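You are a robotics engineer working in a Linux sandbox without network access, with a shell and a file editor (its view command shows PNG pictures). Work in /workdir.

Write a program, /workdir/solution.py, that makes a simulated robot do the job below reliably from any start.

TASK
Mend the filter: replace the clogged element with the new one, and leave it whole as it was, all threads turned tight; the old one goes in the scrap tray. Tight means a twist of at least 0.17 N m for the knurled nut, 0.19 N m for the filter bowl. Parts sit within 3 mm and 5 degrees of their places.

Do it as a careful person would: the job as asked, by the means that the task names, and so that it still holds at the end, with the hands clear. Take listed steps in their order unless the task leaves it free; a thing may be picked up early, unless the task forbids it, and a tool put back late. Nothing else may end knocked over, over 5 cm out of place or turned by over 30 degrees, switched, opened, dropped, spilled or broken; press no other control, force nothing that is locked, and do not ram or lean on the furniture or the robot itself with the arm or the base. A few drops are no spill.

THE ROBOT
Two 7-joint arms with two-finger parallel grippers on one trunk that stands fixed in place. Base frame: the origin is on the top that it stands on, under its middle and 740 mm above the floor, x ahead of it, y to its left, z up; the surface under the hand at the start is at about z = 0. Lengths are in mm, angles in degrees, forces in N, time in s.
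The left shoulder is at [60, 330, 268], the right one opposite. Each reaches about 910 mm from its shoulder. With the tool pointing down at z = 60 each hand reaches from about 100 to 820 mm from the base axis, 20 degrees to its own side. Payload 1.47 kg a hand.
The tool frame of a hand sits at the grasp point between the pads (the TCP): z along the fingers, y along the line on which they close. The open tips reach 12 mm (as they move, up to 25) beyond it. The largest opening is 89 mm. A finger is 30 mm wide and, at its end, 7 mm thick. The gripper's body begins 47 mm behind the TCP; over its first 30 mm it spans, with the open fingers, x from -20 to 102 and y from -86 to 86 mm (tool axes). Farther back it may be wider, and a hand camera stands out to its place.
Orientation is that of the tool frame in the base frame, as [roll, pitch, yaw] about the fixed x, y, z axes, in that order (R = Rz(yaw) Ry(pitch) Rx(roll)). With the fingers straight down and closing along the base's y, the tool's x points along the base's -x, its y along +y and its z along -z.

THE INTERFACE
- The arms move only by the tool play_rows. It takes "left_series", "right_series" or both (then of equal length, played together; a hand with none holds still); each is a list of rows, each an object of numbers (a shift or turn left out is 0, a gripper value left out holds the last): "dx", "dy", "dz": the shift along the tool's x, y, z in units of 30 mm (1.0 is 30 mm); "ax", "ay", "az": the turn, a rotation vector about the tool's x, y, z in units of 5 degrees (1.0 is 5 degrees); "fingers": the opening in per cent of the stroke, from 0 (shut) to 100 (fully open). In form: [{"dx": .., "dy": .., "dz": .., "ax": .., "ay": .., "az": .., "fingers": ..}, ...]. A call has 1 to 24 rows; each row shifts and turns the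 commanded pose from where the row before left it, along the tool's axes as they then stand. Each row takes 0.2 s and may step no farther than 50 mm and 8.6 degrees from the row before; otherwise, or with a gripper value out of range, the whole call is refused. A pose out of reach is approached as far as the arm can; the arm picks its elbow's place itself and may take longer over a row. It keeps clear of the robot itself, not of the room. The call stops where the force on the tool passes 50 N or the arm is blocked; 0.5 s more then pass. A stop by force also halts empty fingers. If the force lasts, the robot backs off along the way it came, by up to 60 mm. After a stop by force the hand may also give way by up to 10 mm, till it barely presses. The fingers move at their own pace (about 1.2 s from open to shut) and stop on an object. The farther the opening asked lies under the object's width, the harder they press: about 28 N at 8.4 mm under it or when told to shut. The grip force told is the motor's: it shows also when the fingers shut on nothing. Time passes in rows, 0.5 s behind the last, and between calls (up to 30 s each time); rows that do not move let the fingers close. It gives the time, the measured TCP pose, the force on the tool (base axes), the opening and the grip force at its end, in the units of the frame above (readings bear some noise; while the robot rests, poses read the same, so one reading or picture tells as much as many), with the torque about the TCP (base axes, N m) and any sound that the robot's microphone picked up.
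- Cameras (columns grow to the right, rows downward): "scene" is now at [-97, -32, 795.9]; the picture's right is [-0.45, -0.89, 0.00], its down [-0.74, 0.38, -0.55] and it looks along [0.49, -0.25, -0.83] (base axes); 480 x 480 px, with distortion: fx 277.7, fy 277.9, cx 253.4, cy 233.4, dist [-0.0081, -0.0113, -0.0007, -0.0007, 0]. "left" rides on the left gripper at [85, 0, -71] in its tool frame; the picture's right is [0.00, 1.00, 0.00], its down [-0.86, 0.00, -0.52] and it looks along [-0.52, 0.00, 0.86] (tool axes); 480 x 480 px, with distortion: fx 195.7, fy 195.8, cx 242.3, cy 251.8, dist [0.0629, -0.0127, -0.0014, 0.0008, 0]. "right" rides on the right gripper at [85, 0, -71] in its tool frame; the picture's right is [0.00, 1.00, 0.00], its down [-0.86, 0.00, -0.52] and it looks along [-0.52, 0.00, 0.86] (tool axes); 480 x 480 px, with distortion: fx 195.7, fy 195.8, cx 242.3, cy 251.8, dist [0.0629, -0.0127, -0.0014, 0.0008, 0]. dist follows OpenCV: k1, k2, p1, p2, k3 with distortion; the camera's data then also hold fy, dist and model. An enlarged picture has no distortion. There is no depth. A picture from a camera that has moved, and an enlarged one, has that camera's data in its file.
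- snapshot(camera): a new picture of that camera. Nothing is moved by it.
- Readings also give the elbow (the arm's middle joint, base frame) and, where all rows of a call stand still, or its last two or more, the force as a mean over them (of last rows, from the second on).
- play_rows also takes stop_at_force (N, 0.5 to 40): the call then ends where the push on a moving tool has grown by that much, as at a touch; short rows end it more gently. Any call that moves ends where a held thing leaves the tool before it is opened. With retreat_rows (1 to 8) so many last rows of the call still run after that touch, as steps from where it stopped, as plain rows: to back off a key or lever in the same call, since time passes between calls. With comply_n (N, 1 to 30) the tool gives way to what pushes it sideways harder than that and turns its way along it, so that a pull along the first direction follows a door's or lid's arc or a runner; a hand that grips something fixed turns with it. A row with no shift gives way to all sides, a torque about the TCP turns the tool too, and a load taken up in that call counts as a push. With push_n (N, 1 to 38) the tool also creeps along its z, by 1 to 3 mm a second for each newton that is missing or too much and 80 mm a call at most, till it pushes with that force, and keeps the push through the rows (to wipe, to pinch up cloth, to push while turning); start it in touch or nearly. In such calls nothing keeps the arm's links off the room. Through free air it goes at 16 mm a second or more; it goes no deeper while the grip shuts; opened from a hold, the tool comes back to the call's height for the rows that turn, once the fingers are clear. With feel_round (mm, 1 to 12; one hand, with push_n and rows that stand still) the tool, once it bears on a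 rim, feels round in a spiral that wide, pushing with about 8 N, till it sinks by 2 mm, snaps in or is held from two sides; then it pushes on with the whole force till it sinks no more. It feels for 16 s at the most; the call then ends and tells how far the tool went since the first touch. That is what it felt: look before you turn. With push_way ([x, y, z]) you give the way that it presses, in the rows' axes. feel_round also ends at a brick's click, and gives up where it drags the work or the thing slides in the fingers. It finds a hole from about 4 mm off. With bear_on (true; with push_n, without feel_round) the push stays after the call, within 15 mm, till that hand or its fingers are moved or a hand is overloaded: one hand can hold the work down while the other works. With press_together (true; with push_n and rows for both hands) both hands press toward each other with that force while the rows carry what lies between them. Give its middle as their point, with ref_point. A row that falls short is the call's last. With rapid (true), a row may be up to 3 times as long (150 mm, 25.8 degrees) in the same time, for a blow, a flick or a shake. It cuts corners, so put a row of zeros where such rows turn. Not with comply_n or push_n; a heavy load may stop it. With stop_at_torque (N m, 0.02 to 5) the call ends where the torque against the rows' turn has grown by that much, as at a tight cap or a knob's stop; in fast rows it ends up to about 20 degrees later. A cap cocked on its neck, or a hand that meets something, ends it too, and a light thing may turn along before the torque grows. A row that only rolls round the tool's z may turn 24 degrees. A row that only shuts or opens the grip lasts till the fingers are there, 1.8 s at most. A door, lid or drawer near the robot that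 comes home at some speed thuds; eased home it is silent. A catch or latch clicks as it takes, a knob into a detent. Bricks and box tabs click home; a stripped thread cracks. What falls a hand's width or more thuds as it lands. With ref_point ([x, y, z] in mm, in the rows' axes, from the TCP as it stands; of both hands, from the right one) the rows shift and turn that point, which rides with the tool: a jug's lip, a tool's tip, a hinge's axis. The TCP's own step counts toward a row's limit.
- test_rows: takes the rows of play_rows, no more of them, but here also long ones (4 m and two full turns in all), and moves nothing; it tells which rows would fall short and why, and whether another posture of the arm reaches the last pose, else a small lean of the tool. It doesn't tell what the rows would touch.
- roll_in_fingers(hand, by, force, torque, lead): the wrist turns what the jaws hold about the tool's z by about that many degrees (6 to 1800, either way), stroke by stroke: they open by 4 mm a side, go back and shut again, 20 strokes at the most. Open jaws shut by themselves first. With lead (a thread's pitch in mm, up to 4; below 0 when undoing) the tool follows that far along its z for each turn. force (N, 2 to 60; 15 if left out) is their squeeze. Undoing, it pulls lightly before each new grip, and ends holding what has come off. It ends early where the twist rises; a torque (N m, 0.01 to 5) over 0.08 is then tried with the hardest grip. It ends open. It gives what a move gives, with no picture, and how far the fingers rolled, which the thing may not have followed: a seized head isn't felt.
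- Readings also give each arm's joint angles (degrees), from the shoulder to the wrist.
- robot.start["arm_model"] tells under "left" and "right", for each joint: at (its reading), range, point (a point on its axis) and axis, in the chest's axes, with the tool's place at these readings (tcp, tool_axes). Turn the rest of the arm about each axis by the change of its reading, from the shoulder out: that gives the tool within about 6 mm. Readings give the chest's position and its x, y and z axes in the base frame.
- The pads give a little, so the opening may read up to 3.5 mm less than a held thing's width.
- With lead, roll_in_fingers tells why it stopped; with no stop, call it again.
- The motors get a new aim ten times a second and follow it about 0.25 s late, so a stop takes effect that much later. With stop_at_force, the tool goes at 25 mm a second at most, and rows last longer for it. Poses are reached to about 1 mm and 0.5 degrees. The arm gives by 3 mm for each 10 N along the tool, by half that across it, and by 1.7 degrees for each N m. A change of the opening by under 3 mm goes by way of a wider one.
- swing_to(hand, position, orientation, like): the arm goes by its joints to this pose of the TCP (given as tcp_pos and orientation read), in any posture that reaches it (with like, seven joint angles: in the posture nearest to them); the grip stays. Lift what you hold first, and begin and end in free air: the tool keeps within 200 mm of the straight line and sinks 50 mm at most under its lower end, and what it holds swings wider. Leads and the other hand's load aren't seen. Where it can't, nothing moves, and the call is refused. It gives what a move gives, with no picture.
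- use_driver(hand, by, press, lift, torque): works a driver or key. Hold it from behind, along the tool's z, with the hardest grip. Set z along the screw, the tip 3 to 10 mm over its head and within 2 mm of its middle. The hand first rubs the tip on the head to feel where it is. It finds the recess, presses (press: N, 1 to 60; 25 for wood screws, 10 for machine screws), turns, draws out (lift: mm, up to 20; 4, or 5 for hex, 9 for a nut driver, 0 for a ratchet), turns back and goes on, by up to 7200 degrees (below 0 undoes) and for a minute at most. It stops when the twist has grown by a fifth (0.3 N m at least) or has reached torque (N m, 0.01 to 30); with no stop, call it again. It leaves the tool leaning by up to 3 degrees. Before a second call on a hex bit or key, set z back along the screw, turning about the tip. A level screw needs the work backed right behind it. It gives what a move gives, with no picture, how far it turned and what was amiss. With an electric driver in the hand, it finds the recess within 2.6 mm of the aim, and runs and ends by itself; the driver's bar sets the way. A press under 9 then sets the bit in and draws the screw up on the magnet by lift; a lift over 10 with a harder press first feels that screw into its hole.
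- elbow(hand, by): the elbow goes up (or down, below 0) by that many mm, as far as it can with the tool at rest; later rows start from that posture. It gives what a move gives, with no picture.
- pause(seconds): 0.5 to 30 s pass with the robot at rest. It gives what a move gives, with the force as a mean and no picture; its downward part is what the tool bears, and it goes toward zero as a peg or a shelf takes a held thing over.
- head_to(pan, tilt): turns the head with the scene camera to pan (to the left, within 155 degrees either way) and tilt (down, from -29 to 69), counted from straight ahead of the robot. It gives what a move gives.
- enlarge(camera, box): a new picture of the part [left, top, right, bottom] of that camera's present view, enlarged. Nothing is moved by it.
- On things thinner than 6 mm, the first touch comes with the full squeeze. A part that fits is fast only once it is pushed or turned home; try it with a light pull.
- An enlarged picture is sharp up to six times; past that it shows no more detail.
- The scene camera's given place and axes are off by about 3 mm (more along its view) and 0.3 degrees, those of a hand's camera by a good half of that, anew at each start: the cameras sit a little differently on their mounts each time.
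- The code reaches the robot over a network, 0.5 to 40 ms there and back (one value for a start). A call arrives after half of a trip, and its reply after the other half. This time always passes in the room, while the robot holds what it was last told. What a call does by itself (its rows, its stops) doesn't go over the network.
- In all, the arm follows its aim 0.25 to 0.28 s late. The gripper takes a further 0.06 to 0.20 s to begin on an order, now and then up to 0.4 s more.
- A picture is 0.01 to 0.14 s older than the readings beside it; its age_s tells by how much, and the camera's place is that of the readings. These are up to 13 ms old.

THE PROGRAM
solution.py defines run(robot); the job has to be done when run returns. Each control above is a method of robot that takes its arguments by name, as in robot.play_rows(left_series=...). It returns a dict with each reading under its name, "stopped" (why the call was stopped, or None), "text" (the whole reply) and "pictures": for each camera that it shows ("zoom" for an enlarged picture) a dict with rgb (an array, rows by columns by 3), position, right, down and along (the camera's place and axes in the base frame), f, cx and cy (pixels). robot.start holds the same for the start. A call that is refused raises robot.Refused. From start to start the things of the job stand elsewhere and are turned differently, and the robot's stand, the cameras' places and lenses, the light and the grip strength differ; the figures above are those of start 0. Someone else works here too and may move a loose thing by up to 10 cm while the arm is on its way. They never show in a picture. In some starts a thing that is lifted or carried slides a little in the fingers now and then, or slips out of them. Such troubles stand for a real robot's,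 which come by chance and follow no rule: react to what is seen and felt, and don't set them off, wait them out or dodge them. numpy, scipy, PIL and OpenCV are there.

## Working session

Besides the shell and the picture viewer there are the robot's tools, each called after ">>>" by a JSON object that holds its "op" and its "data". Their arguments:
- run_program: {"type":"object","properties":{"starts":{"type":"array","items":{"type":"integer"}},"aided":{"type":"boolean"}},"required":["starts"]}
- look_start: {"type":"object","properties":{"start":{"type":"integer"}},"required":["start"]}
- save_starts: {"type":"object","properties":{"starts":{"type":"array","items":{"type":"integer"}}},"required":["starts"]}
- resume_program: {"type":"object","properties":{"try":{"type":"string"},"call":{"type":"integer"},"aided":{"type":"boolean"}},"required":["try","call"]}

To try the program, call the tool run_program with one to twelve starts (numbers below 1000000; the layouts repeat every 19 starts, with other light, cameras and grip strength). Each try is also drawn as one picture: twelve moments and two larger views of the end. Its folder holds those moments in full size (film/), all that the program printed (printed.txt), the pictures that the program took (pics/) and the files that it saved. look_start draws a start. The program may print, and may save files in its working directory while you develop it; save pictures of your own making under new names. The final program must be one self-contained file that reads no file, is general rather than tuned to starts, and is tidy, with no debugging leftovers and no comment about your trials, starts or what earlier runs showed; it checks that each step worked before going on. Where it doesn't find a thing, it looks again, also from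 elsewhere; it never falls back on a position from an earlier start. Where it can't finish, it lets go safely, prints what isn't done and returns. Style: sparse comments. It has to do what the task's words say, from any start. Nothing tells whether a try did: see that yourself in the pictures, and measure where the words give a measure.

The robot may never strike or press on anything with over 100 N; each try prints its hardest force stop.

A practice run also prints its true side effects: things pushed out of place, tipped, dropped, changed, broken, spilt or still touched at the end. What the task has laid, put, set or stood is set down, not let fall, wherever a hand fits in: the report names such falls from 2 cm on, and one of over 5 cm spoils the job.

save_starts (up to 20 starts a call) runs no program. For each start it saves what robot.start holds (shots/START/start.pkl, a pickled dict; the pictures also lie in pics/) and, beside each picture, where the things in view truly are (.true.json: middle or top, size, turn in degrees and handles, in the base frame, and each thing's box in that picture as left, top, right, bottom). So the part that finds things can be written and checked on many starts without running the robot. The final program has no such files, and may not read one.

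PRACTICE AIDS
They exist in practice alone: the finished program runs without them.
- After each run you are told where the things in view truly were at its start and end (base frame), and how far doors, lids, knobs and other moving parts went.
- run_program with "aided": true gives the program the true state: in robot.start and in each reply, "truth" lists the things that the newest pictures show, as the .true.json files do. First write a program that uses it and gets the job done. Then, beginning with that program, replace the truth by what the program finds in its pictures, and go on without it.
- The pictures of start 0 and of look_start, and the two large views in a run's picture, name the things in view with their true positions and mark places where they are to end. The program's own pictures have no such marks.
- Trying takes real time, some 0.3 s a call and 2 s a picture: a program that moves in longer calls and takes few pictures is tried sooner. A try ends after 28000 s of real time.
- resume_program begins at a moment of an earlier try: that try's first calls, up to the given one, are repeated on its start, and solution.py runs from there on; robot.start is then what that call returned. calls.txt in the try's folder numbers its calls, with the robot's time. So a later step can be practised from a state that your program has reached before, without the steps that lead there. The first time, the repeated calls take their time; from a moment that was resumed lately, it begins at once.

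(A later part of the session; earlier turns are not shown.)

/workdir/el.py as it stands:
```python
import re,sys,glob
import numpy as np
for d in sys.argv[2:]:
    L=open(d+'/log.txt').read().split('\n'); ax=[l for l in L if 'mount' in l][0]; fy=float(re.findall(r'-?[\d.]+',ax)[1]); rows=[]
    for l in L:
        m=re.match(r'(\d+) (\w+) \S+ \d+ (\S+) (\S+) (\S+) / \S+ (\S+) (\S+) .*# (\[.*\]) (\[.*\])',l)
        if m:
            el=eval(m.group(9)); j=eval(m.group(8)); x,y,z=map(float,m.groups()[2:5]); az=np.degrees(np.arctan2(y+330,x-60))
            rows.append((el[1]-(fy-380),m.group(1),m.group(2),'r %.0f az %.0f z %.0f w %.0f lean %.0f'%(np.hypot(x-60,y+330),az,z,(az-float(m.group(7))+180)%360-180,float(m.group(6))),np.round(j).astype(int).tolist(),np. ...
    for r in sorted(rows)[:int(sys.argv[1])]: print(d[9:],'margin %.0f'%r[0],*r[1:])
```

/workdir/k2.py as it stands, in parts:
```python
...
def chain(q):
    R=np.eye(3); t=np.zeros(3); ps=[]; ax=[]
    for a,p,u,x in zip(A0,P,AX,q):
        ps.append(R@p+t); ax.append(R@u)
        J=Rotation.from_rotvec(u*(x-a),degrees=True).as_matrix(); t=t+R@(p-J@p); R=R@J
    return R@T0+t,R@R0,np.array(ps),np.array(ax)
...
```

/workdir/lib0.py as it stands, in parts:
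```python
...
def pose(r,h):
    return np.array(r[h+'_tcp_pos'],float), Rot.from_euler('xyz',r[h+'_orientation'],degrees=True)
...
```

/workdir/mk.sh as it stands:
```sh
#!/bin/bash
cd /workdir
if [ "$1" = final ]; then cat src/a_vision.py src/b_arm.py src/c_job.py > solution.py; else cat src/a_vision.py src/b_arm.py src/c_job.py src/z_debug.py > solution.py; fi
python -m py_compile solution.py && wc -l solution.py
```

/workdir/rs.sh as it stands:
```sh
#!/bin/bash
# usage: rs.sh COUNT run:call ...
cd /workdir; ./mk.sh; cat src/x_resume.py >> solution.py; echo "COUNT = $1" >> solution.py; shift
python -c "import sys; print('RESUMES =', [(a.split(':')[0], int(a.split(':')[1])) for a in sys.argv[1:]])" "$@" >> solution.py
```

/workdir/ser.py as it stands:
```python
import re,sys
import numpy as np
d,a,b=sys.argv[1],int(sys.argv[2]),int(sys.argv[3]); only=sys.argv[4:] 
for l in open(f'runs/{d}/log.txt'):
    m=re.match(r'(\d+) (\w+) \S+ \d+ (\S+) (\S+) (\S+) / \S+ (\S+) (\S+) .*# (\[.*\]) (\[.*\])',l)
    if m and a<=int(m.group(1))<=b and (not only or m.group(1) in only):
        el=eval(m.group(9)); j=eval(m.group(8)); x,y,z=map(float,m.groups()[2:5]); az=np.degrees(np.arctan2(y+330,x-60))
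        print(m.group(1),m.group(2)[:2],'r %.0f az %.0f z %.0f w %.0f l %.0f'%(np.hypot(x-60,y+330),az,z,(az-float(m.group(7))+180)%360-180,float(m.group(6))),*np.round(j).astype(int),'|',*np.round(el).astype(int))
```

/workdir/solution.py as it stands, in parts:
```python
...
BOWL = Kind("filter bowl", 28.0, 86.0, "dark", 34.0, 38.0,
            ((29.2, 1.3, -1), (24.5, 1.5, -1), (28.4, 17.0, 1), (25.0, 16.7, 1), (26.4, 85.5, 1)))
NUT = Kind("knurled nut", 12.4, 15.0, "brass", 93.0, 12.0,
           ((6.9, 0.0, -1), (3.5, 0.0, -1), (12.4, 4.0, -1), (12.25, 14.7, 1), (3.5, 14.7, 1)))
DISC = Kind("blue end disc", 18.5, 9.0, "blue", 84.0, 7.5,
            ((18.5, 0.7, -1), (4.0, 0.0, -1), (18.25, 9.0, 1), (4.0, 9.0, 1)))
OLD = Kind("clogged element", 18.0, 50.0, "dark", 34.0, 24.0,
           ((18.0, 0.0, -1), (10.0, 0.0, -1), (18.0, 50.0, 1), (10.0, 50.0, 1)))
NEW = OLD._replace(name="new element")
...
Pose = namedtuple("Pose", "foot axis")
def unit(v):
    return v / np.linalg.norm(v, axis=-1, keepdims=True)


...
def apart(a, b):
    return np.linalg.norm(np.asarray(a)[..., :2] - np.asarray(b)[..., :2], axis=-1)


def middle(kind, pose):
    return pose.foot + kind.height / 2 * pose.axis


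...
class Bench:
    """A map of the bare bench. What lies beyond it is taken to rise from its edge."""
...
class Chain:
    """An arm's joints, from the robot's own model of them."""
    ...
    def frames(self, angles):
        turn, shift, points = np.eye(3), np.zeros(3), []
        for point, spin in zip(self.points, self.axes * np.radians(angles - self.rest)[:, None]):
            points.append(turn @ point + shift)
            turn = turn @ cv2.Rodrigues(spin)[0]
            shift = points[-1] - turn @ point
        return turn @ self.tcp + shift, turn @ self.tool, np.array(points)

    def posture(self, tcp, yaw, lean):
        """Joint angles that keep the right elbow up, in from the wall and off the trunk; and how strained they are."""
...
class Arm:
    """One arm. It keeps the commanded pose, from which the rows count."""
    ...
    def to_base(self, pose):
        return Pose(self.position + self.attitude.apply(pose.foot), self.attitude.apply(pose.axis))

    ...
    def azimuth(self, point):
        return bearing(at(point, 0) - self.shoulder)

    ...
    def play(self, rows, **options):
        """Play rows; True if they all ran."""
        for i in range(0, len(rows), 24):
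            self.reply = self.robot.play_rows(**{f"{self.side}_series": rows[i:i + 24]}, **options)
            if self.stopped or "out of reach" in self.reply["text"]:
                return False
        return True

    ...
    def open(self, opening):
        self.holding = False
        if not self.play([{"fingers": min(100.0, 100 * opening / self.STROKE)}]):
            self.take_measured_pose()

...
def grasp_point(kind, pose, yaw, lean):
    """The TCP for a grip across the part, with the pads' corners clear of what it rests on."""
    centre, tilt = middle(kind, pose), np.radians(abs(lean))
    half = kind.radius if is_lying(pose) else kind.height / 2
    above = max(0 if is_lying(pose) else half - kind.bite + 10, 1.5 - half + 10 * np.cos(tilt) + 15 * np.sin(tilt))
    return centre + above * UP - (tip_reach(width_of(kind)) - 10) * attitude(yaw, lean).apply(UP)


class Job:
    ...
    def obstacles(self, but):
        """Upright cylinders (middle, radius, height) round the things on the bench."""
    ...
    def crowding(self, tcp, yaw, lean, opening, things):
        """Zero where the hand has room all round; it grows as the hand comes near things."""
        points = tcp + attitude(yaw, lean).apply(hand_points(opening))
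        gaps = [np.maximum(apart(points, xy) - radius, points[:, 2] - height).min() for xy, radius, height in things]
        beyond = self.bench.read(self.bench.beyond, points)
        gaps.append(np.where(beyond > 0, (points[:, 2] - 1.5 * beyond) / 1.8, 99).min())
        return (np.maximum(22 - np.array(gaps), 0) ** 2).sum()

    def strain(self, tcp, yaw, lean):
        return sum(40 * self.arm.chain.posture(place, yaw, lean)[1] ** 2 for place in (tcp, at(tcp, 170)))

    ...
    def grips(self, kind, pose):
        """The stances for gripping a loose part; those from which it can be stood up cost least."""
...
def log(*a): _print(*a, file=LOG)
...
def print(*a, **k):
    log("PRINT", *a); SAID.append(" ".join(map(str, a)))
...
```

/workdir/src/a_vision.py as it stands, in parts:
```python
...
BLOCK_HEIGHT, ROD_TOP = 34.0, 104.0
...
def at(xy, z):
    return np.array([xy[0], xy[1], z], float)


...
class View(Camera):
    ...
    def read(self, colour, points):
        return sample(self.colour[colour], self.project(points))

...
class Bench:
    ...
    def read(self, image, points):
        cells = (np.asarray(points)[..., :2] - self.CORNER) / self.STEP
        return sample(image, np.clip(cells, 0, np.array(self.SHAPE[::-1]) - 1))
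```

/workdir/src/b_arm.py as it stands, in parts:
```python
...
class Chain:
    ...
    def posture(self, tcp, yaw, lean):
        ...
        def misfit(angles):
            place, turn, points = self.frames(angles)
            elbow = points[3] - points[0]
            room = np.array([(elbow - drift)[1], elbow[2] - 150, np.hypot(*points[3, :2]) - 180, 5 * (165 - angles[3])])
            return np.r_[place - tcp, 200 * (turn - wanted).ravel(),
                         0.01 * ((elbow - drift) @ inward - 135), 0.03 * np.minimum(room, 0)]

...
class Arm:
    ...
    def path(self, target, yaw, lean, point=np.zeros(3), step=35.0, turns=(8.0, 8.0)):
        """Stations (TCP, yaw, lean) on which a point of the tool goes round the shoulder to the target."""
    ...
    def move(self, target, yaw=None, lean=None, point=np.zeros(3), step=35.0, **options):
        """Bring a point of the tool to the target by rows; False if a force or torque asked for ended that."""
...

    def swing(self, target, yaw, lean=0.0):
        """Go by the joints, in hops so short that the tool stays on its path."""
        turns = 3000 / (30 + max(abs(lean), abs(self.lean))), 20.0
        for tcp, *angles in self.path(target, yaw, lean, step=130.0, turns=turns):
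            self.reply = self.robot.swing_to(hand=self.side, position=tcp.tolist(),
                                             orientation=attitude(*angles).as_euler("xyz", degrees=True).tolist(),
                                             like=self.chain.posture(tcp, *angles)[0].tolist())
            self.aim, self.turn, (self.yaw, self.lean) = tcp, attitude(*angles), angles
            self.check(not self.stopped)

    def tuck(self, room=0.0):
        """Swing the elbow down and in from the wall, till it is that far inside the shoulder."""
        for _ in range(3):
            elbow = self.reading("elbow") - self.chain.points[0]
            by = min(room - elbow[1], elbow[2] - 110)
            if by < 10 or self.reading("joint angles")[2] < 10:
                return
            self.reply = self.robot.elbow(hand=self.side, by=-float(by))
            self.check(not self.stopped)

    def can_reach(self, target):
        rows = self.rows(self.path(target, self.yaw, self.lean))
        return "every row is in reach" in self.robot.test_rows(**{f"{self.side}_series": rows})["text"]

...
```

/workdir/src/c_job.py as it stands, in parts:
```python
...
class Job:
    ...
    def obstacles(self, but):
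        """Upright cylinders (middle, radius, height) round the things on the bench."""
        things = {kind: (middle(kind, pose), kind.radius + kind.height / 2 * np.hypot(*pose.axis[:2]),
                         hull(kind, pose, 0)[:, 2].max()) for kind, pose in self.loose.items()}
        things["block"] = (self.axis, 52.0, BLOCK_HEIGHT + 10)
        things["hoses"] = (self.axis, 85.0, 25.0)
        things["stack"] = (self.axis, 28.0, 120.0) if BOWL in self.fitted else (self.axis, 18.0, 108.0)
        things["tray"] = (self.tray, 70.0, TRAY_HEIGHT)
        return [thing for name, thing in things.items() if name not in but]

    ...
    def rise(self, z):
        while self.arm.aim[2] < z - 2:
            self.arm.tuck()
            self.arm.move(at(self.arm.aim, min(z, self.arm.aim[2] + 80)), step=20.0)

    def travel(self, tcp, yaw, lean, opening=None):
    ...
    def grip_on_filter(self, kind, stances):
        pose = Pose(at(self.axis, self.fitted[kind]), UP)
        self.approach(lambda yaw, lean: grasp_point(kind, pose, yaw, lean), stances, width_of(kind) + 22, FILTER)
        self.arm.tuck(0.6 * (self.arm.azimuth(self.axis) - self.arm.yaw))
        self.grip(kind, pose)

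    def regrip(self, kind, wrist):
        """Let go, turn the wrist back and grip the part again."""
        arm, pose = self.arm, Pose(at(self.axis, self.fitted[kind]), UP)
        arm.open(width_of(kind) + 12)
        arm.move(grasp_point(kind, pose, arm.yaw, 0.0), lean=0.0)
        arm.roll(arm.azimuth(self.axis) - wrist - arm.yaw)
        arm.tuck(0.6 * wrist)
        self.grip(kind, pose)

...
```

```bash
cd /workdir && ./mk.sh final && cat > st.py <<'EOF'
import sys,pickle,glob,numpy as np
import solution as S
from solution import *
KINDS = {k.name: k for k in (BOWL, NUT, DISC, OLD, NEW)}
class R: pass
def load(d, step):
    d='runs/'+d
    for f in sorted(glob.glob(d+'/s0*.pkl')):
        state=pickle.load(open(f,'rb'))
        if state['step']==step: break
    r=R(); r.start=pickle.load(open(f"shots/{int(d.split('start')[1])%19}/start.pkl",'rb'))
    job=Job(r)
    for k in ("white", "mount", "axis", "tray", "misreading", "taken"): setattr(job, k, state[k])
    job.loose = {KINDS[k]: Pose(*p) for k, p in state["loose"].items()}
    job.fitted = {KINDS[k]: z for k, z in state["fitted"].items()}
    job.bench = Bench.__new__(Bench); job.bench.__dict__.update(pickle.load(open(d + "/bench.pkl", "rb")))
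    return job
if __name__=='__main__':
  for d in sys.argv[1:]:
    job=load(d,('fit','new element')); kind=NEW; pose=job.loose[NEW]; things=job.obstacles([kind]); az=job.arm.azimuth(pose.foot)
    print(d,'axis',job.axis.round(),'new',pose.foot.round(),'r',apart(pose.foot,job.arm.shoulder).round(), {k.name[:4]:p.foot[:2].round().tolist() for k,p in job.loose.items()})
    rows=[]
    for cost,yaw,lean in job.grips(kind,pose):
        if round(az-yaw)%30!=10: continue
        tcp=grasp_point(kind,pose,yaw,lean); c=job.crowding(tcp,yaw,lean,58,things); s=job.strain(tcp,yaw,lean); q=job.arm.chain.posture(tcp,yaw,lean)[0]
        rows.append((cost+c+s,round(az-yaw),lean,round(cost),round(c),round(s),q.round().astype(int).tolist()))
    for r in sorted(rows)[:7]: print('  ',round(r[0]),*r[1:])
EOF
python st.py 023_start11 023_start13 023_start2 023_start1 023_start9 023_start15 023_start17; python -c "
import pickle;s=pickle.load(open('/workdir/shots/0/start.pkl','rb'));print(s['arm_model']['right'])"
```

```text
1219 solution.py
023_start11 axis [ 285. -105.] new [ 175. -203.    0.] r 172.0 {'new ': [175.0, -203.0], 'filt': [186.0, 104.0], 'knur': [296.0, 34.0], 'blue': [174.0, -24.0], 'clog': [279.0, -294.0]}
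   186 10 10 30 54 102 [-3, -58, 66, 174, 57, 69, -32]
   282 -50 20 72 100 110 [16, -40, 60, 173, 29, 53, -56]
   480 -20 10 36 299 145 [0, -64, 71, 174, 59, 72, -58]
   487 70 20 72 352 63 [-23, -53, 64, 173, 62, 77, 6]
   650 -20 20 66 563 21 [4, -35, 60, 169, 30, 57, -37]
   735 -50 30 102 601 33 [11, -27, 63, 167, 10, 54, -40]
   873 -80 30 108 325 440 [23, -47, 74, 174, 31, 52, -72]
023_start13 axis [ 285. -155.] new [ 174. -180.    0.] r 188.0 {'new ': [174.0, -180.0], 'filt': [274.0, 75.0], 'knur': [184.0, -55.0], 'blue': [375.0, -45.0], 'clog': [278.0, -344.0]}
   784 -50 10 42 567 175 [11, -57, 69, 174, 55, 61, -80]
   858 -80 20 78 346 435 [20, -62, 79, 174, 53, 60, -96]
   873 -50 30 102 741 30 [10, -25, 67, 164, 9, 53, -40]
   890 -50 20 72 739 79 [19, -34, 58, 170, 22, 49, -53]
   1062 -80 30 108 592 362 [30, -33, 61, 173, 7, 45, -57]
   1225 10 10 30 1136 58 [3, -47, 62, 172, 50, 60, -27]
   1251 10 20 60 1191 0 [-5, -31, 62, 165, 35, 59, -20]
023_start2 axis [ 285. -155.] new [  90. -163.    0.] r 170.0 {'new ': [90.0, -163.0], 'filt': [275.0, 75.0], 'knur': [185.0, -54.0], 'blue': [355.0, -35.0], 'clog': [279.0, -345.0]}
   213 70 20 72 50 91 [9, -54, 64, 173, 62, 77, 6]
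   221 70 30 102 110 9 [-5, -39, 66, 168, 55, 75, 1]
   372 40 20 66 255 51 [14, -44, 64, 169, 50, 69, -10]
   713 10 30 90 603 21 [7, -28, 74, 160, 30, 66, -20]
   832 10 20 60 678 94 [20, -42, 67, 167, 43, 65, -27]
   849 40 10 36 235 578 [19, -75, 72, 174, 68, 86, -15]
   976 40 30 96 877 4 [0, -30, 71, 162, 41, 69, -9]
023_start1 axis [ 285. -155.] new [ 114. -224.    0.] r 118.0 {'new ': [114.0, -224.0], 'filt': [276.0, 75.0], 'knur': [186.0, -56.0], 'blue': [336.0, -35.0], 'clog': [278.0, -344.0]}
   820 10 20 60 477 283 [6, -73, 73, 174, 59, 90, -40]
   838 40 30 96 709 32 [-10, -42, 64, 171, 45, 76, -16]
   1339 10 30 90 1221 28 [5, -37, 64, 169, 35, 69, -24]
   1346 -20 30 96 1139 111 [19, -39, 66, 170, 31, 66, -36]
   1714 40 20 66 501 1147 [-10, -91, 78, 174, 68, 110, -29]
   2048 -20 20 66 1166 817 [17, -81, 79, 174, 60, 93, -60]
   2365 70 30 102 2144 120 [-27, -66, 72, 174, 63, 97, -13]
023_start9 axis [ 335. -205.] new [ 189. -320.    0.] r 129.0 {'new ': [189.0, -320.0], 'filt': [336.0, 25.0], 'knur': [254.0, -83.0], 'blue': [416.0, -84.0], 'clog': [324.0, -394.0]}
   318 -20 20 66 127 125 [-39, -63, 71, 174, 51, 77, -52]
   334 40 30 96 220 18 [-66, -36, 61, 169, 41, 71, -11]
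   441 10 20 60 253 127 [-47, -53, 63, 174, 48, 73, -30]
   726 40 20 66 4 657 [-64, -70, 71, 174, 61, 91, -21]
   774 -20 30 96 665 13 [-39, -33, 63, 169, 25, 63, -32]
   816 -50 30 102 648 65 [-20, -38, 61, 173, 22, 59, -45]
   1415 10 30 90 1321 5 [-55, -33, 64, 167, 33, 67, -22]
023_start15 axis [ 284. -155.] new [ 222. -244.    0.] r 184.0 {'new ': [222.0, -244.0], 'filt': [275.0, 74.0], 'knur': [184.0, -56.0], 'blue': [345.0, -26.0], 'clog': [278.0, -345.0]}
   1113 -50 20 72 1006 35 [-6, -35, 58, 171, 24, 50, -54]
   1213 -50 10 42 1026 145 [-16, -65, 73, 174, 60, 67, -83]
   1243 -20 10 36 1130 76 [-15, -48, 62, 173, 47, 57, -50]
   1359 -20 20 66 1290 3 [-18, -31, 60, 167, 27, 55, -35]
   1439 70 10 42 911 485 [-38, -79, 74, 174, 74, 91, 10]
   1475 40 10 36 1368 71 [-27, -54, 64, 173, 58, 67, -7]
   1521 70 20 72 1412 36 [-41, -46, 61, 171, 59, 70, 9]
023_start17 axis [ 335. -205.] new [ 221. -289.    0.] r 166.0 {'new ': [221.0, -289.0], 'filt': [335.0, 26.0], 'knur': [255.0, -84.0], 'blue': [185.0, -45.0], 'clog': [325.0, -395.0]}
   383 70 20 72 151 160 [-53, -52, 61, 174, 60, 75, 7]
   402 -20 10 36 85 281 [-35, -74, 74, 174, 64, 80, -61]
   450 40 20 66 361 23 [-47, -40, 59, 170, 47, 66, -7]
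   541 70 30 102 424 16 [-66, -36, 62, 169, 52, 72, 3]
   689 -80 30 108 443 138 [-10, -54, 79, 174, 38, 57, -77]
   729 40 10 36 19 674 [-48, -81, 74, 174, 70, 92, -16]
   851 10 10 30 671 150 [-39, -68, 71, 174, 62, 78, -36]
{'at': [-48.36, -34.67, 14.6, 119.3, 8.27, 94.45, 144.38], 'range': [[-175.0, 175.0], [-116.0, 118.0], [-175.0, 175.0], [-3.0, 181.0], [-175.0, 175.0], [-95.0, 178.0], [-175.0, 175.0]], 'point': [[60.0, -330.0, 0.0], [60.0, -330.0, 0.0], [-50.7, -205.4, 241.0], [-13.1, -227.9, 269.9], [266.1, -414.3, 373.0], [266.1, -414.3, 373.0], [327.9, -458.5, 276.0]], 'axis': [[0.0, 0.0, 1.0], [0.7474, 0.6644, 0.0], [-0.3779, 0.4251, 0.8225], [0.5855, 0.7979, -0.1434], [0.8104, -0.5807, 0.0776], [0.5825, 0.8129, 0.0001], [0.0, 0.0001, -1.0]], 'slides': [False, False, False, False, False, False, False], 'tcp': [327.9, -458.5, 126.2], 'tool_axes': [[-1.0, 0.0001, 0.0], [0.0001, 1.0, 0.0001], [0.0, 0.0001, -1.0]]}
```

```bash
cd /workdir && python - <<'EOF'
import json,glob,numpy as np
for s in range(19):
    T={}
    for f in glob.glob(f'shots/{s}/pics/*.true.json'):
        d=json.load(open(f)); d=d if isinstance(d,list) else d.get('things',d)
        for t in d:
            if 'centre' in t: T[t['name']]=t
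    b=T.get('filter bowl',{}).get('centre'); n=T.get('new element',{}).get('centre')
    print(s,b,'r',b and round(np.hypot(b[0]-60,b[1]+330)),'new',n,'r',n and round(np.hypot(n[0]-60,n[1]+330)), [ (k,v['centre'],v.get('size'),v.get('turn')) for k,v in T.items() if 'head' in k or 'block' in k] if s<3 else '')
print(T.keys())
EOF
python el.py 1 runs/023_* runs/026*; python ser.py 026_start18 60 110 | grep -B1 -A1 " el "
```

```text
0 [335.0, -205.0, 77.0] r 302 new [438.0, -54.0, 25.0] r 468 []
1 [285.0, -155.0, 77.0] r 285 new [114.0, -228.0, 25.0] r 115 []
2 [285.0, -155.0, 77.0] r 285 new [88.0, -164.0, 25.0] r 168 []
3 [335.0, -205.0, 77.0] r 302 new [192.0, -163.0, 25.0] r 213 
4 [335.0, -205.0, 77.0] r 302 new [264.0, -64.0, 25.0] r 335 
5 [285.0, -155.0, 77.0] r 285 new [192.0, -104.0, 25.0] r 262 
6 [335.0, -205.0, 77.0] r 302 new [278.0, -61.0, 25.0] r 346 
7 [285.0, -155.0, 77.0] r 285 new [343.0, -74.0, 25.0] r 382 
8 [335.0, -155.0, 77.0] r 326 new [376.0, -77.0, 25.0] r 405 
9 [335.0, -205.0, 77.0] r 302 new [188.0, -321.0, 25.0] r 128 
10 [285.0, -155.0, 77.0] r 285 new [191.0, 5.0, 25.0] r 360 
11 [285.0, -105.0, 77.0] r 318 new [173.0, -205.0, 25.0] r 169 
12 [335.0, -305.0, 77.0] r 276 new [311.0, -62.0, 25.0] r 367 
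13 [285.0, -155.0, 77.0] r 285 new [174.0, -181.0, 25.0] r 188 
14 [335.0, -205.0, 77.0] r 302 new [360.0, -105.0, 25.0] r 375 
15 [285.0, -155.0, 77.0] r 285 new [222.0, -243.0, 25.0] r 184 
16 [285.0, -155.0, 77.0] r 285 new [240.0, -38.0, 25.0] r 343 
17 [335.0, -205.0, 77.0] r 302 new [220.0, -292.0, 25.0] r 164 
18 [235.0, -155.0, 77.0] r 247 new [107.0, -35.0, 25.0] r 299 
dict_keys(['new element', 'blue end disc', 'knurled nut', 'filter bowl', 'clogged element', 'leaflet', 'scrap tray'])
start1 margin 154 168 play_ r 284 az 38 z 149 w -87 lean 0 [30, -32, 8, 160, 5, 52, -91] [-41, -381, 546] 
start11 margin 101 246 play_ r 168 az 48 z 171 w 10 lean 10 [19, -60, 24, 165, 19, 83, -12] [-160, -384, 458] 
start13 margin 88 244 play_ r 189 az 54 z 171 w -49 lean 10 [38, -56, 22, 165, 10, 75, -56] [-122, -447, 471] 
start14 margin 240 168 play_ r 301 az 25 z 139 w -87 lean 0 [14, -27, 10, 158, 6, 49, -92] [-24, -345, 554] 
start15 margin 155 168 play_ r 284 az 38 z 150 w -87 lean -0 [29, -32, 9, 160, 6, 53, -92] [-40, -381, 543] 
start16 margin 165 169 play_ r 285 az 38 z 150 w -87 lean -0 [26, -32, 12, 159, 8, 53, -94] [-47, -370, 540] 
start17 margin 240 169 play_ r 302 az 25 z 149 w -87 lean -0 [15, -28, 10, 156, 6, 51, -92] [-28, -345, 550] 
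start18 margin 92 167 play_ r 248 az 45 z 149 w -87 lean -0 [44, -42, 1, 166, 1, 56, -88] [-52, -442, 522] 
start2 margin 116 247 play_ r 170 az 79 z 172 w 58 lean 20 [31, -55, 26, 163, 29, 90, 18] [-133, -419, 474] 
start3 margin 247 169 play_ r 302 az 24 z 150 w -87 lean -0 [13, -28, 11, 156, 7, 51, -92] [-33, -339, 552] 
start7 margin 159 168 play_ r 287 az 38 z 150 w -87 lean -0 [29, -32, 9, 159, 6, 52, -92] [-40, -375, 546] 
start9 margin 248 173 swing r 298 az 56 z 150 w -10 lean -0 [15, -37, 41, 156, 28, 57, -33] [-88, -337, 527] 
start18 margin 134 167 play_ r 247 az 45 z 140 w -87 lean 0 [31, -42, 15, 166, 12, 55, -96] [-82, -401, 518] 
81 sw r 247 az 45 z 147 w 105 l 0 1 -55 44 163 38 68 74 | -161 -300 465
83 el r 248 az 45 z 146 w 105 l -0 -6 -61 50 162 44 73 68 | -170 -266 438
84 pl r 248 az 45 z 120 w 105 l -0 -6 -58 54 165 48 68 67 | -166 -263 450
```

```bash
cd /workdir && python - <<'EOF'
import re
a=open('src/b_arm.py').read()
i=a.index('    def tuck('); j=a.index('    def can_reach')
a=a[:i]+a[j:]
a=a.replace("""            room = np.array([(elbow - drift)[1], elbow[2] - 150, np.hypot(*points[3, :2]) - 180, 5 * (165 - angles[3])])
""","""            room = np.array([(elbow - drift)[1] - 35, elbow[2] - 150, np.hypot(*points[3, :2]) - 180,
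                             5 * (165 - angles[3])])
""")
open('src/b_arm.py','w').write(a)
c=open('src/c_job.py').read()
c=c.replace("""        while self.arm.aim[2] < z - 2:
            self.arm.tuck()
            self.arm.move(at(self.arm.aim, min(z, self.arm.aim[2] + 80)), step=20.0)
""","""        \"\"\"Go straight up: by rows out of close quarters, then by the joints, which keeps the elbow in.\"\"\"
        arm = self.arm
        if arm.aim[2] < z - 2 and "blocked" not in arm.stopped:
            arm.move(at(arm.aim, min(z, arm.aim[2] + 40)), step=20.0)
        if arm.aim[2] < z - 2:
            arm.swing(at(arm.aim, z), arm.yaw, arm.lean)
""")
c=c.replace("        self.arm.tuck()\n","").replace("        self.arm.tuck(0.6 * (self.arm.azimuth(self.axis) - self.arm.yaw))\n","").replace("        arm.tuck(0.6 * wrist)\n","")
c=c.replace("""        things["stack"] = (self.axis, 28.0, 120.0) if BOWL in self.fitted else (self.axis, 18.0, 108.0)
""","""        things["stack"] = (self.axis, max([6.0] + [kind.radius for kind in self.fitted]),
                           max([ROD_TOP] + [z + kind.height for kind, z in self.fitted.items()]))
""")
open('src/c_job.py','w').write(c)
EOF
grep -n tuck src/*.py; ./mk.sh final; python st.py 023_start11 023_start13 023_start2 023_start1 023_start9 023_start15 023_start17 | awk '/axis/{n=0} n++<4'; grep -h "== STEP" runs/023_start{11,13,2,18}/log.txt | grep -E "fit', 'new|lay_aside', 'knu"; tail -3 runs/027_start11/printed.txt; cat runs/027_start11/calls.txt | head -3
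```

```text
src/b_arm.py:11:class Stuck(Exception):
src/c_job.py:76:        raise Stuck("the filter or the scrap tray wasn't found")
src/c_job.py:154:            raise Stuck(f"the {kind.name} wasn't found")
src/c_job.py:167:        raise Stuck("the scrap tray wasn't found")
src/c_job.py:310:        raise Stuck("a place is out of the arm's reach")
src/c_job.py:400:        raise Stuck(f"there is no free place for the {kind.name}")
src/c_job.py:437:        raise Stuck(f"the {kind.name} doesn't come off")
src/c_job.py:537:        raise Stuck(f"the {kind.name} can't be stood up")
src/c_job.py:554:        raise Stuck("too many tries")
src/c_job.py:561:            except (Stuck, self.robot.Refused) as trouble:
src/c_job.py:576:    except (Stuck, robot.Refused) as trouble:
src/x_drop.py:16:            except (Setback, Stuck) as e: _print(e, end="; ")
1211 solution.py
023_start11 axis [ 285. -105.] new [ 175. -203.    0.] r 172.0 {'new ': [175.0, -203.0], 'filt': [186.0, 104.0], 'knur': [296.0, 34.0], 'blue': [174.0, -24.0], 'clog': [279.0, -294.0]}
   158 10 10 30 12 116 [-3, -58, 66, 174, 57, 69, -32]
   236 -20 10 36 29 172 [0, -64, 71, 174, 59, 72, -58]
   270 -20 20 66 165 39 [4, -35, 60, 169, 30, 57, -37]
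023_start13 axis [ 285. -155.] new [ 174. -180.    0.] r 188.0 {'new ': [174.0, -180.0], 'filt': [274.0, 75.0], 'knur': [184.0, -55.0], 'blue': [375.0, -45.0], 'clog': [278.0, -344.0]}
   718 10 20 60 652 6 [-5, -31, 62, 165, 35, 59, -20]
   733 10 10 30 627 75 [3, -47, 62, 172, 50, 60, -27]
   733 70 20 72 633 28 [-18, -47, 64, 170, 60, 71, 8]
023_start2 axis [ 285. -155.] new [  90. -163.    0.] r 170.0 {'new ': [90.0, -163.0], 'filt': [275.0, 75.0], 'knur': [185.0, -54.0], 'blue': [355.0, -35.0], 'clog': [279.0, -345.0]}
   230 70 30 102 110 18 [-5, -39, 66, 168, 55, 75, 1]
   275 70 20 72 50 153 [4, -64, 69, 172, 67, 87, 2]
   440 40 20 66 255 120 [7, -56, 72, 167, 58, 80, -17]
023_start1 axis [ 285. -155.] new [ 114. -224.    0.] r 118.0 {'new ': [114.0, -224.0], 'filt': [276.0, 75.0], 'knur': [186.0, -56.0], 'blue': [336.0, -35.0], 'clog': [278.0, -344.0]}
   662 40 30 96 528 38 [-10, -42, 64, 171, 45, 76, -16]
   896 10 20 60 477 359 [6, -73, 73, 174, 59, 90, -40]
   1360 10 30 90 1221 49 [5, -37, 64, 169, 35, 69, -24]
023_start9 axis [ 335. -205.] new [ 189. -320.    0.] r 129.0 {'new ': [189.0, -320.0], 'filt': [336.0, 25.0], 'knur': [254.0, -83.0], 'blue': [416.0, -84.0], 'clog': [324.0, -394.0]}
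   247 -20 20 66 56 125 [-39, -63, 71, 174, 51, 77, -52]
   334 40 30 96 220 18 [-66, -36, 61, 169, 41, 71, -11]
   441 10 20 60 253 127 [-47, -53, 63, 174, 48, 73, -30]
023_start15 axis [ 284. -155.] new [ 222. -244.    0.] r 184.0 {'new ': [222.0, -244.0], 'filt': [275.0, 74.0], 'knur': [184.0, -56.0], 'blue': [345.0, -26.0], 'clog': [278.0, -345.0]}
   757 -50 20 72 642 43 [-6, -35, 58, 171, 24, 50, -54]
   764 -20 10 36 651 77 [-15, -48, 62, 173, 47, 57, -50]
   839 -50 10 42 646 151 [-16, -65, 73, 174, 60, 67, -83]
023_start17 axis [ 335. -205.] new [ 221. -289.    0.] r 166.0 {'new ': [221.0, -289.0], 'filt': [335.0, 26.0], 'knur': [255.0, -84.0], 'blue': [185.0, -45.0], 'clog': [325.0, -395.0]}
   328 -20 10 36 10 281 [-35, -74, 74, 174, 64, 80, -61]
   373 10 10 30 193 150 [-39, -68, 71, 174, 62, 78, -36]
   383 70 20 72 151 160 [-53, -52, 61, 174, 60, 75, 7]
== STEP ('lay_aside', 'knurled nut') at call 77
== STEP ('fit', 'new element') at call 228
== STEP ('fit', 'new element') at call 245
== STEP ('lay_aside', 'knurled nut') at call 77
== STEP ('fit', 'new element') at call 226
== STEP ('lay_aside', 'knurled nut') at call 78
== STEP ('fit', 'new element') at call 229
== STEP ('lay_aside', 'knurled nut') at call 77
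== STEP ('fit', 'new element') at call 230
retries 12 ['^^^^\n  File "solution.py", line 1290, in attempt\n    return _attempt(self, wrapped_step)\n  File "solution.py", line 1195, in attempt\n    raise Stuck("too many tries")\n<run_path>.Stuck: too many tries\n'] t 354.7 n 256 el -397.6
1 3.1 s play_rows
2 4.3 s swing_to
3 6.6 s swing_to
```

```bash
cd /workdir && ./rs.sh 1 023_start11:228 023_start13:226 023_start2:229 023_start18:77
```

```text
1293 solution.py
```

>>> {"op": "resume_program", "data": {"try": "023_start11", "call": 228, "aided": true}}

```text
start 11: the program ran to its end; ended at 367 s after 36 calls; force stops 0; side effects: none; picture: runs/030_start11/film.png
truly, at the start (base frame, mm): new element middle [173.0, -205.0, 25.0], turned 127.0 degrees; blue end disc middle [285.0, -105.0, 89.0], turned -90.0 degrees; knurled nut middle [285.0, -105.0, 101.0], turned -90.0 degrees; filter bowl middle [285.0, -105.0, 77.0], turned -90.0 degrees; clogged element middle [285.0, -105.0, 59.0], turned -90.0 degrees; scrap tray top [275.0, -295.0, 4.0], turned -90.0 degrees; leaflet middle [522.0, -10.0, 133.0], turned -75.0 degrees; scrap tray middle [275.0, -295.0, 15.0], turned -90.0 degrees
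truly, at the end (base frame, mm): new element middle [285.0, -106.0, 59.0], turned 124.0 degrees; blue end disc middle [175.0, -25.0, 5.0], turned -166.0 degrees; knurled nut middle [295.0, 34.0, 8.0], turned -65.0 degrees; filter bowl middle [186.0, 104.0, 43.0], turned -85.0 degrees; clogged element middle [278.0, -295.0, 29.0], turned -126.0 degrees; scrap tray top [276.0, -295.0, 4.0], turned -90.0 degrees; leaflet middle [522.0, -10.0, 133.0], turned -75.0 degrees; scrap tray middle [276.0, -295.0, 15.0], turned -90.0 degrees; yellow plug middle [317.0, 299.0, 6.0], turned -180.0 degrees; blue plug middle [281.0, 399.0, 7.0], turned -180.0 degrees; purple plug middle [246.0, 351.0, 7.0], turned -180.0 degrees
retries 0 [] t 367.3 n 264 el -380.8
```

>>> {"op": "resume_program", "data": {"try": "023_start13", "call": 226, "aided": true}}

```text
start 13: the program ran to its end; ended at 354 s after 36 calls; force stops 0; side effects: none; picture: runs/031_start13/film.png
truly, at the start (base frame, mm): new element middle [174.0, -181.0, 25.0], turned -166.0 degrees; blue end disc middle [285.0, -155.0, 89.0], turned -90.0 degrees; knurled nut middle [285.0, -155.0, 101.0], turned -90.0 degrees; filter bowl middle [285.0, -155.0, 77.0], turned -90.0 degrees; clogged element middle [285.0, -155.0, 59.0], turned -90.0 degrees; scrap tray top [275.0, -345.0, 4.0], turned -90.0 degrees; scrap tray middle [275.0, -345.0, 15.0], turned -90.0 degrees; leaflet middle [515.0, -187.0, 133.0], turned -104.0 degrees
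truly, at the end (base frame, mm): new element middle [285.0, -155.0, 59.0], turned -131.0 degrees; blue end disc middle [374.0, -45.0, 5.0], turned -46.0 degrees; knurled nut middle [184.0, -55.0, 8.0], turned 43.0 degrees; filter bowl middle [275.0, 75.0, 43.0], turned -89.0 degrees; clogged element middle [278.0, -345.0, 29.0], turned -131.0 degrees; scrap tray top [275.0, -345.0, 4.0], turned -90.0 degrees; leaflet middle [515.0, -187.0, 133.0], turned -104.0 degrees; scrap tray middle [275.0, -345.0, 15.0], turned -90.0 degrees; wiring chart middle [574.0, 515.0, 133.0], turned -90.0 degrees; yellow plug middle [317.0, 249.0, 6.0], turned -180.0 degrees; blue plug middle [281.0, 349.0, 7.0], turned -180.0 degrees
retries 0 [] t 353.6 n 262 el -296.0
```

>>> {"op": "resume_program", "data": {"try": "023_start2", "call": 229, "aided": true}}

```text
start 2: the program ran to its end; ended at 362 s after 38 calls; force stops 0; side effects: none; picture: runs/032_start2/film.png
truly, at the start (base frame, mm): new element middle [88.0, -164.0, 25.0], turned 98.0 degrees; blue end disc middle [285.0, -155.0, 89.0], turned -90.0 degrees; knurled nut middle [285.0, -155.0, 101.0], turned -90.0 degrees; filter bowl middle [285.0, -155.0, 77.0], turned -90.0 degrees; clogged element middle [285.0, -155.0, 59.0], turned -90.0 degrees; scrap tray top [275.0, -345.0, 4.0], turned -90.0 degrees; leaflet middle [506.0, -111.0, 133.0], turned -97.0 degrees; scrap tray middle [275.0, -345.0, 15.0], turned -90.0 degrees
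truly, at the end (base frame, mm): new element middle [285.0, -156.0, 59.0], turned 145.0 degrees; blue end disc middle [356.0, -35.0, 5.0], turned 7.0 degrees; knurled nut middle [185.0, -56.0, 8.0], turned 42.0 degrees; filter bowl middle [275.0, 74.0, 43.0], turned -89.0 degrees; clogged element middle [279.0, -344.0, 29.0], turned 178.0 degrees; scrap tray top [275.0, -345.0, 4.0], turned -90.0 degrees; leaflet middle [506.0, -111.0, 133.0], turned -97.0 degrees; scrap tray middle [275.0, -345.0, 15.0], turned -90.0 degrees; wiring chart middle [574.0, 515.0, 133.0], turned -90.0 degrees; yellow plug middle [317.0, 249.0, 6.0], turned -180.0 degrees; blue plug middle [281.0, 349.0, 7.0], turned -180.0 degrees
retries 0 [] t 361.7 n 267 el -339.4
```

>>> {"op": "resume_program", "data": {"try": "023_start18", "call": 77, "aided": true}}

```text
start 18: the program ran to its end; ended at 259 s after 105 calls; force stops 0; side effects: none; picture: runs/033_start18/film.png
truly, at the start (base frame, mm): new element middle [107.0, -35.0, 25.0], turned 30.0 degrees; blue end disc middle [235.0, -155.0, 89.0], turned -90.0 degrees; knurled nut middle [235.0, -155.0, 101.0], turned -90.0 degrees; filter bowl middle [235.0, -155.0, 77.0], turned -90.0 degrees; clogged element middle [235.0, -155.0, 59.0], turned -90.0 degrees; scrap tray top [225.0, -345.0, 4.0], turned -90.0 degrees; leaflet middle [453.0, -253.0, 133.0], turned -79.0 degrees; scrap tray middle [225.0, -345.0, 15.0], turned -90.0 degrees
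truly, at the end (base frame, mm): new element middle [107.0, -35.0, 25.0], turned 30.0 degrees; blue end disc middle [235.0, -155.0, 89.0], turned -90.0 degrees; knurled nut middle [344.0, 15.0, 8.0], turned -76.0 degrees; filter bowl middle [234.0, 75.0, 43.0], turned -93.0 degrees; clogged element middle [235.0, -155.0, 59.0], turned -90.0 degrees; scrap tray top [225.0, -345.0, 4.0], turned -90.0 degrees; leaflet middle [453.0, -253.0, 133.0], turned -79.0 degrees; yellow plug middle [267.0, 249.0, 6.0], turned -180.0 degrees; purple plug middle [196.0, 301.0, 7.0], turned -180.0 degrees; green plug middle [127.0, 271.0, 6.0], turned 180.0 degrees; wiring chart middle [524.0, 515.0, 133.0], turned -90.0 degrees; blue plug middle [231.0, 349.0, 7.0], turned -180.0 degrees; red plug middle [162.0, 331.0, 6.0], turned 180.0 degrees; scrap tray middle [225.0, -345.0, 15.0], turned -90.0 degrees
retries 0 [] t 259.4 n 182 el -416.8
```

```bash
cd /workdir && python ser.py 030_start11 235 250; python el.py 2 runs/03[0-3]*; grep -c leant runs/03[0-3]*/log.txt;  python ser.py 033_start18 80 94; python ser.py 033_start18 158 172
```

```text
235 pl r 280 az 48 z 250 w 80 l 0 -5 -53 39 145 30 83 49 | -145 -282 476
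236 sw r 226 az 48 z 199 w 45 l 5 -4 -62 38 157 34 85 8 | -173 -282 446
237 sw r 172 az 47 z 148 w 10 l 10 3 -66 40 167 33 86 -25 | -192 -309 422
239 pl r 171 az 47 z 98 w 10 l 10 9 -58 44 173 37 72 -22 | -169 -331 456
241 pl r 173 az 48 z 98 w 10 l 10 9 -57 44 173 37 72 -21 | -170 -330 460
242 pl r 173 az 47 z 51 w 10 l 10 23 -38 32 178 27 50 -10 | -83 -360 526
243 pl r 173 az 47 z 51 w 10 l 10 24 -38 32 178 27 50 -10 | -83 -360 526
245 pl r 173 az 47 z 91 w 10 l 10 24 -48 28 175 24 63 -10 | -120 -381 498
246 sw r 172 az 48 z 172 w 10 l 10 2 -68 37 164 30 90 -26 | -197 -305 422
247 sw r 247 az 46 z 172 w 10 l 10 0 -44 40 153 26 76 -16 | -114 -297 508
248 sw r 322 az 45 z 173 w 10 l 10 -16 -30 55 141 25 70 -13 | -42 -255 534
start11 margin 104 245 play_ r 173 az 47 z 91 w 10 lean 10 [24, -48, 28, 175, 24, 63, -10] [-120, -381, 498] 
start11 margin 124 242 play_ r 173 az 47 z 51 w 10 lean 10 [23, -38, 32, 178, 27, 50, -10] [-83, -360, 526] 
start13 margin 239 262 swing r 285 az 38 z 240 w 10 lean 0 [-2, -46, 32, 147, 23, 75, -13] [-120, -296, 504] 
start13 margin 244 259 swing r 284 az 38 z 170 w 10 lean 0 [-3, -43, 38, 156, 28, 63, -14] [-106, -291, 511] 
start2 margin 196 233 swing r 281 az 60 z 250 w -70 lean 0 [11, -52, 37, 146, 28, 81, -99] [-144, -339, 481] 
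start2 margin 196 236 play_ r 280 az 60 z 250 w -70 lean 0 [11, -52, 37, 146, 28, 81, -99] [-144, -339, 481] 
start18 margin 118 167 play_ r 248 az 45 z 150 w -87 lean -0 [36, -43, 10, 165, 8, 57, -93] [-76, -417, 521] 
start18 margin 122 166 play_ r 247 az 45 z 139 w -87 lean -0 [36, -42, 10, 167, 8, 54, -94] [-70, -413, 520] 
runs/030_start11/log.txt:0
runs/031_start13/log.txt:0
runs/032_start2/log.txt:0
runs/033_start18/log.txt:0
80 sw r 344 az 56 z 146 w 57 l 0 -8 -36 61 147 38 58 28 | -83 -267 520
81 sw r 247 az 45 z 146 w 105 l 0 -6 -62 50 163 45 73 67 | -178 -267 435
83 pl r 248 az 45 z 121 w 105 l 0 -6 -59 54 165 48 68 67 | -165 -264 444
84 pl r 247 az 45 z 121 w 105 l -0 -6 -59 54 165 48 68 67 | -165 -264 444
85 pl r 248 az 45 z 121 w -87 l -0 29 -40 18 168 15 51 -98 | -78 -388 524
86 pl r 248 az 45 z 121 w -87 l -0 29 -40 18 168 15 51 -98 | -78 -388 524
87 pl r 247 az 45 z 122 w -87 l 0 29 -40 18 168 15 51 -98 | -75 -388 524
88 pl r 247 az 45 z 122 w 105 l -0 -6 -60 54 165 48 69 67 | -170 -260 442
89 pl r 247 az 45 z 122 w 105 l -0 -6 -59 54 165 48 69 66 | -168 -263 445
90 pl r 247 az 45 z 122 w 105 l -0 -6 -59 54 165 48 69 66 | -168 -263 445
91 pl r 247 az 45 z 122 w -88 l 0 29 -40 19 168 15 51 -99 | -79 -384 525
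92 pl r 247 az 45 z 122 w -88 l 0 29 -40 19 168 15 51 -99 | -79 -384 525
93 pl r 247 az 45 z 122 w -87 l 0 28 -40 19 168 15 51 -98 | -77 -387 524
94 pl r 247 az 45 z 122 w 105 l -0 -6 -59 54 165 48 69 67 | -167 -261 443
158 pl r 247 az 45 z 127 w -87 l 0 35 -40 12 168 9 52 -94 | -66 -406 525
159 pl r 248 az 45 z 126 w -87 l 0 35 -39 12 168 9 51 -94 | -66 -404 530
160 pl r 248 az 45 z 127 w 105 l 0 -2 -55 49 165 43 66 71 | -158 -284 465
161 pl r 248 az 45 z 127 w 105 l 0 -2 -55 49 165 43 65 71 | -158 -284 465
162 pl r 248 az 45 z 127 w 105 l 0 -2 -55 49 165 43 65 71 | -158 -284 465
163 pl r 247 az 45 z 127 w -87 l 0 36 -40 10 168 8 51 -94 | -67 -410 525
164 pl r 248 az 45 z 133 w -87 l -0 36 -40 10 167 8 53 -94 | -68 -410 523
166 pl r 247 az 45 z 139 w -87 l -0 36 -42 10 167 8 54 -94 | -70 -413 520
167 pl r 248 az 45 z 150 w -87 l -0 36 -43 10 165 8 57 -93 | -76 -417 521
168 sw r 332 az 51 z 150 w -15 l -0 0 -32 50 150 30 55 -39 | -67 -289 536
169 sw r 415 az 56 z 150 w 56 l -0 -30 -33 80 133 38 59 27 | -43 -212 522
171 sw r 448 az 51 z 150 w 30 l -0 -46 -30 91 127 36 58 3 | -4 -186 520
```

```bash
cd /workdir && ./mk.sh final && cat > dv.py <<'EOF'
import re,sys,pickle,numpy as np
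from solution import *
s=pickle.load(open('shots/0/start.pkl','rb')); ch=Chain(s['arm_model']['right'],s['chest position'])
def dev(a,b):
    a,b=np.array(a,float),np.array(b,float); P=np.array([ch.frames(a+(b-a)*t)[0] for t in np.linspace(0,1,11)]); L=np.linspace(P[0],P[-1],11); d=P-L
    u=unit(P[-1]-P[0]); d2=d-(d@u)[:,None]*u; return d2[np.argmax(np.linalg.norm(d2,axis=1))].round(1)
if __name__=='__main__':
  print(dev([24,-41,31,177,26,54,-10],[2,-68,37,164,30,90,-26]))
  for d in sys.argv[1:]:
    last=None
    for l in open(f'runs/{d}/log.txt'):
        m=re.match(r'(\d+) (\w+) \S+ \d+ (\S+) (\S+) (\S+) / \S+ (\S+) (\S+) .*# (\[.*\]) (\[.*\])',l)
        if m:
            j=eval(m.group(8)); p=np.array(m.groups()[2:5],float)
            if last is not None and m.group(2)=='swing':
                v=dev(last[0],j)
                if np.linalg.norm(v)>14 or apart(p,last[1])<5: print(d,m.group(1),last[1].round(),(p-last[1]).round(),v)
            last=j,p
EOF
python dv.py 030_start11 031_start13 032_start2 033_start18
```

```text
1211 solution.py
[10.3  2.9 -0. ]
030_start11 246 [ 177. -202.   91.] [-1. -1. 81.] [6.2 0.3 0.1]
030_start11 261 [ 289. -104.  149.] [-3. -1. 21.] [ 0.1 -1.1 -0.1]
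030_start11 264 [ 286. -106.  211.] [-0.  1. 29.] [-0.   0.5 -0. ]
031_start13 245 [ 179. -182.   90.] [ 0.  1. 82.] [ 3.   3.3 -0. ]
031_start13 262 [ 284. -155.  210.] [ 1.  0. 30.] [0.1 0.5 0. ]
032_start2 248 [  96. -162.   88.] [-0. -2. 83.] [4.2 3.1 0. ]
032_start2 263 [ 290. -149.  150.] [-2. -4. 11.] [-1.3 -3.9 -1.5]
032_start2 264 [ 287. -153.  160.] [-2. -3.  9.] [-0.5 -1.4 -0.6]
032_start2 267 [ 285. -157.  211.] [ 0.  1. 29.] [ 0.1  0.5 -0. ]
033_start18 168 [ 235. -154.  150.] [35. 81. -0.] [ 8.4 -3.6 10.8]
033_start18 181 [344.  15.  92.] [ 1. -0. 74.] [ 0.6  2.5 -0. ]
033_start18 182 [346.  15. 166.] [-0.  0. 74.] [0.6 2.2 0. ]
```

```bash
cd /workdir && python - <<'EOF'
a=open('src/b_arm.py').read()
a=a.replace("def swing(self, target, yaw, lean=0.0):","def swing(self, target, yaw, lean=0.0, step=130.0):").replace("self.path(target, yaw, lean, step=130.0, turns=turns)","self.path(target, yaw, lean, step=step, turns=turns)")
open('src/b_arm.py','w').write(a)
c=open('src/c_job.py').read()
c=c.replace("min(z, arm.aim[2] + 40)), step=20.0)","min(z, arm.aim[2] + 20)), step=10.0)").replace("arm.swing(at(arm.aim, z), arm.yaw, arm.lean)","arm.swing(at(arm.aim, z), arm.yaw, arm.lean, step=70.0)")
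open('src/c_job.py','w').write(c)
EOF
grep -l "slipped" runs/*/log.txt; for r in 021_start7 023_start7; do grep -B6 -A1 -m1 "slipped" runs/$r/log.txt | cut -d'#' -f1 | cut -c1-260; done
```

```text
runs/014_start3/log.txt
runs/023_start7/log.txt
>> measure_hold
197 enlarge [('new e', [343.0, -74.0, 25.0], 0), ('blue ', [415.0, -25.0, 127.0], 0), ('knurl', [185.0, -54.0, 8.0], 0), ('filte', [277.0, 79.0, 43.0], 0), ('clogg', [285.0, -155.0, 59.0], 0), ('scrap', [275.0, -345.0, 15.0], 0)]
   fit blue end disc [414.1 -24.6 126.6] [ -1.  -1. 100.] 0.9
   hold [ 0.9  0.  26.7] -0.0 mid [414.7 -25.1 126.7] True
198 play_ 277.9 19 411.8 -25.5 77.0 / -179.9 -0.2 50.5 F 0.2 -0.3 1.0 Tz 0.01 o 0.0 22.7 J1 -73.5 el -150.9 | stopped in row 17 (right hand): the held thing left the tool; the commanded pose is now the measured one 
199 play_ 279.4 1 411.8 -25.6 76.8 / -179.9 -0.2 50.5 F 0.1 0.3 0.5 Tz -0.01 o 47.4 0.0 J1 -73.5 el -150.9 |  
PRINT Trying again: the part slipped out of the fingers.
== STEP ('lay_aside', 'blue end disc') at call 199
```

```bash
cd /workdir && cat > src/x_slip.py <<'EOF'

DROPPED, PLAN, RNG = set(), {}, []
_check = Arm.check
def check(self, went_well=True):
    job = JOB[0]
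    if not RNG: RNG.append(np.random.default_rng(int(abs(self.robot.start["right_tcp_pos"][0] * 10)) + SALT))
    key = STEP[0]
    if went_well and self.holding and job.held not in job.fitted and key not in DROPPED and key[0] in WHICH and self.to_base(job.hold).foot[2] > 25:
        PLAN.setdefault(key, int(RNG[0].integers(1, 7)))
        PLAN[key] -= 1
        if PLAN[key] <= 0:
            DROPPED.add(key)
            log("DROP", job.held.name, middle(job.held, self.to_base(job.hold)), "rel axis", middle(job.held, self.to_base(job.hold))[:2] - job.axis, "lean", round(self.lean))
            self.play([{"fingers": min(100.0, (self.holding + 10) / 0.89)}]); self.play([{"fingers": 0.0}]); self.play([{}] * 3)
    _check(self, went_well)
Arm.check = check
JOB, STEP = [None], [None]
_attempt2 = Job.attempt
def attempt2(self, step):
    JOB[0] = self
    STEP[0] = (step.func.__name__, step.args[0].name) if isinstance(step, partial) else (step.__name__, None)
    return _attempt2(self, step)
Job.attempt = attempt2
EOF
cat > sl.sh <<'EOF'
#!/bin/bash
cd /workdir; ./mk.sh; cat src/x_slip.py >> solution.py; echo "SALT, WHICH = $1, '${2:-lay_aside discard_old fit}'" >> solution.py
EOF
chmod +x sl.sh; ./sl.sh 0
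cat > dr.py <<'EOF'
import sys,re
for d in sys.argv[1:]:
    L=open(d+'/log.txt').read().split('\n'); n=0; print('#',d)
    for i,l in enumerate(L):
        m=re.match(r'(\d+) ',l)
        if m: n=int(m.group(1))
        if l.startswith('DROP'):
            name=l[5:10]; t=None
            for k in L[i:]:
                x=re.search(r"\('%s', (\[.*?\]), (\d+)\)"%name,k)
                if x: t=x.groups(); break
            print(n,re.sub(r'\s+',' ',l[5:]),'->',t)
        elif l.startswith('PRINT') and 'slipped' not in l: print('   ',n,l[6:150])
        elif 'Error' in l or 'leant' in l: print('   ',n,l[:100])
EOF
```

```text
1293 solution.py
```

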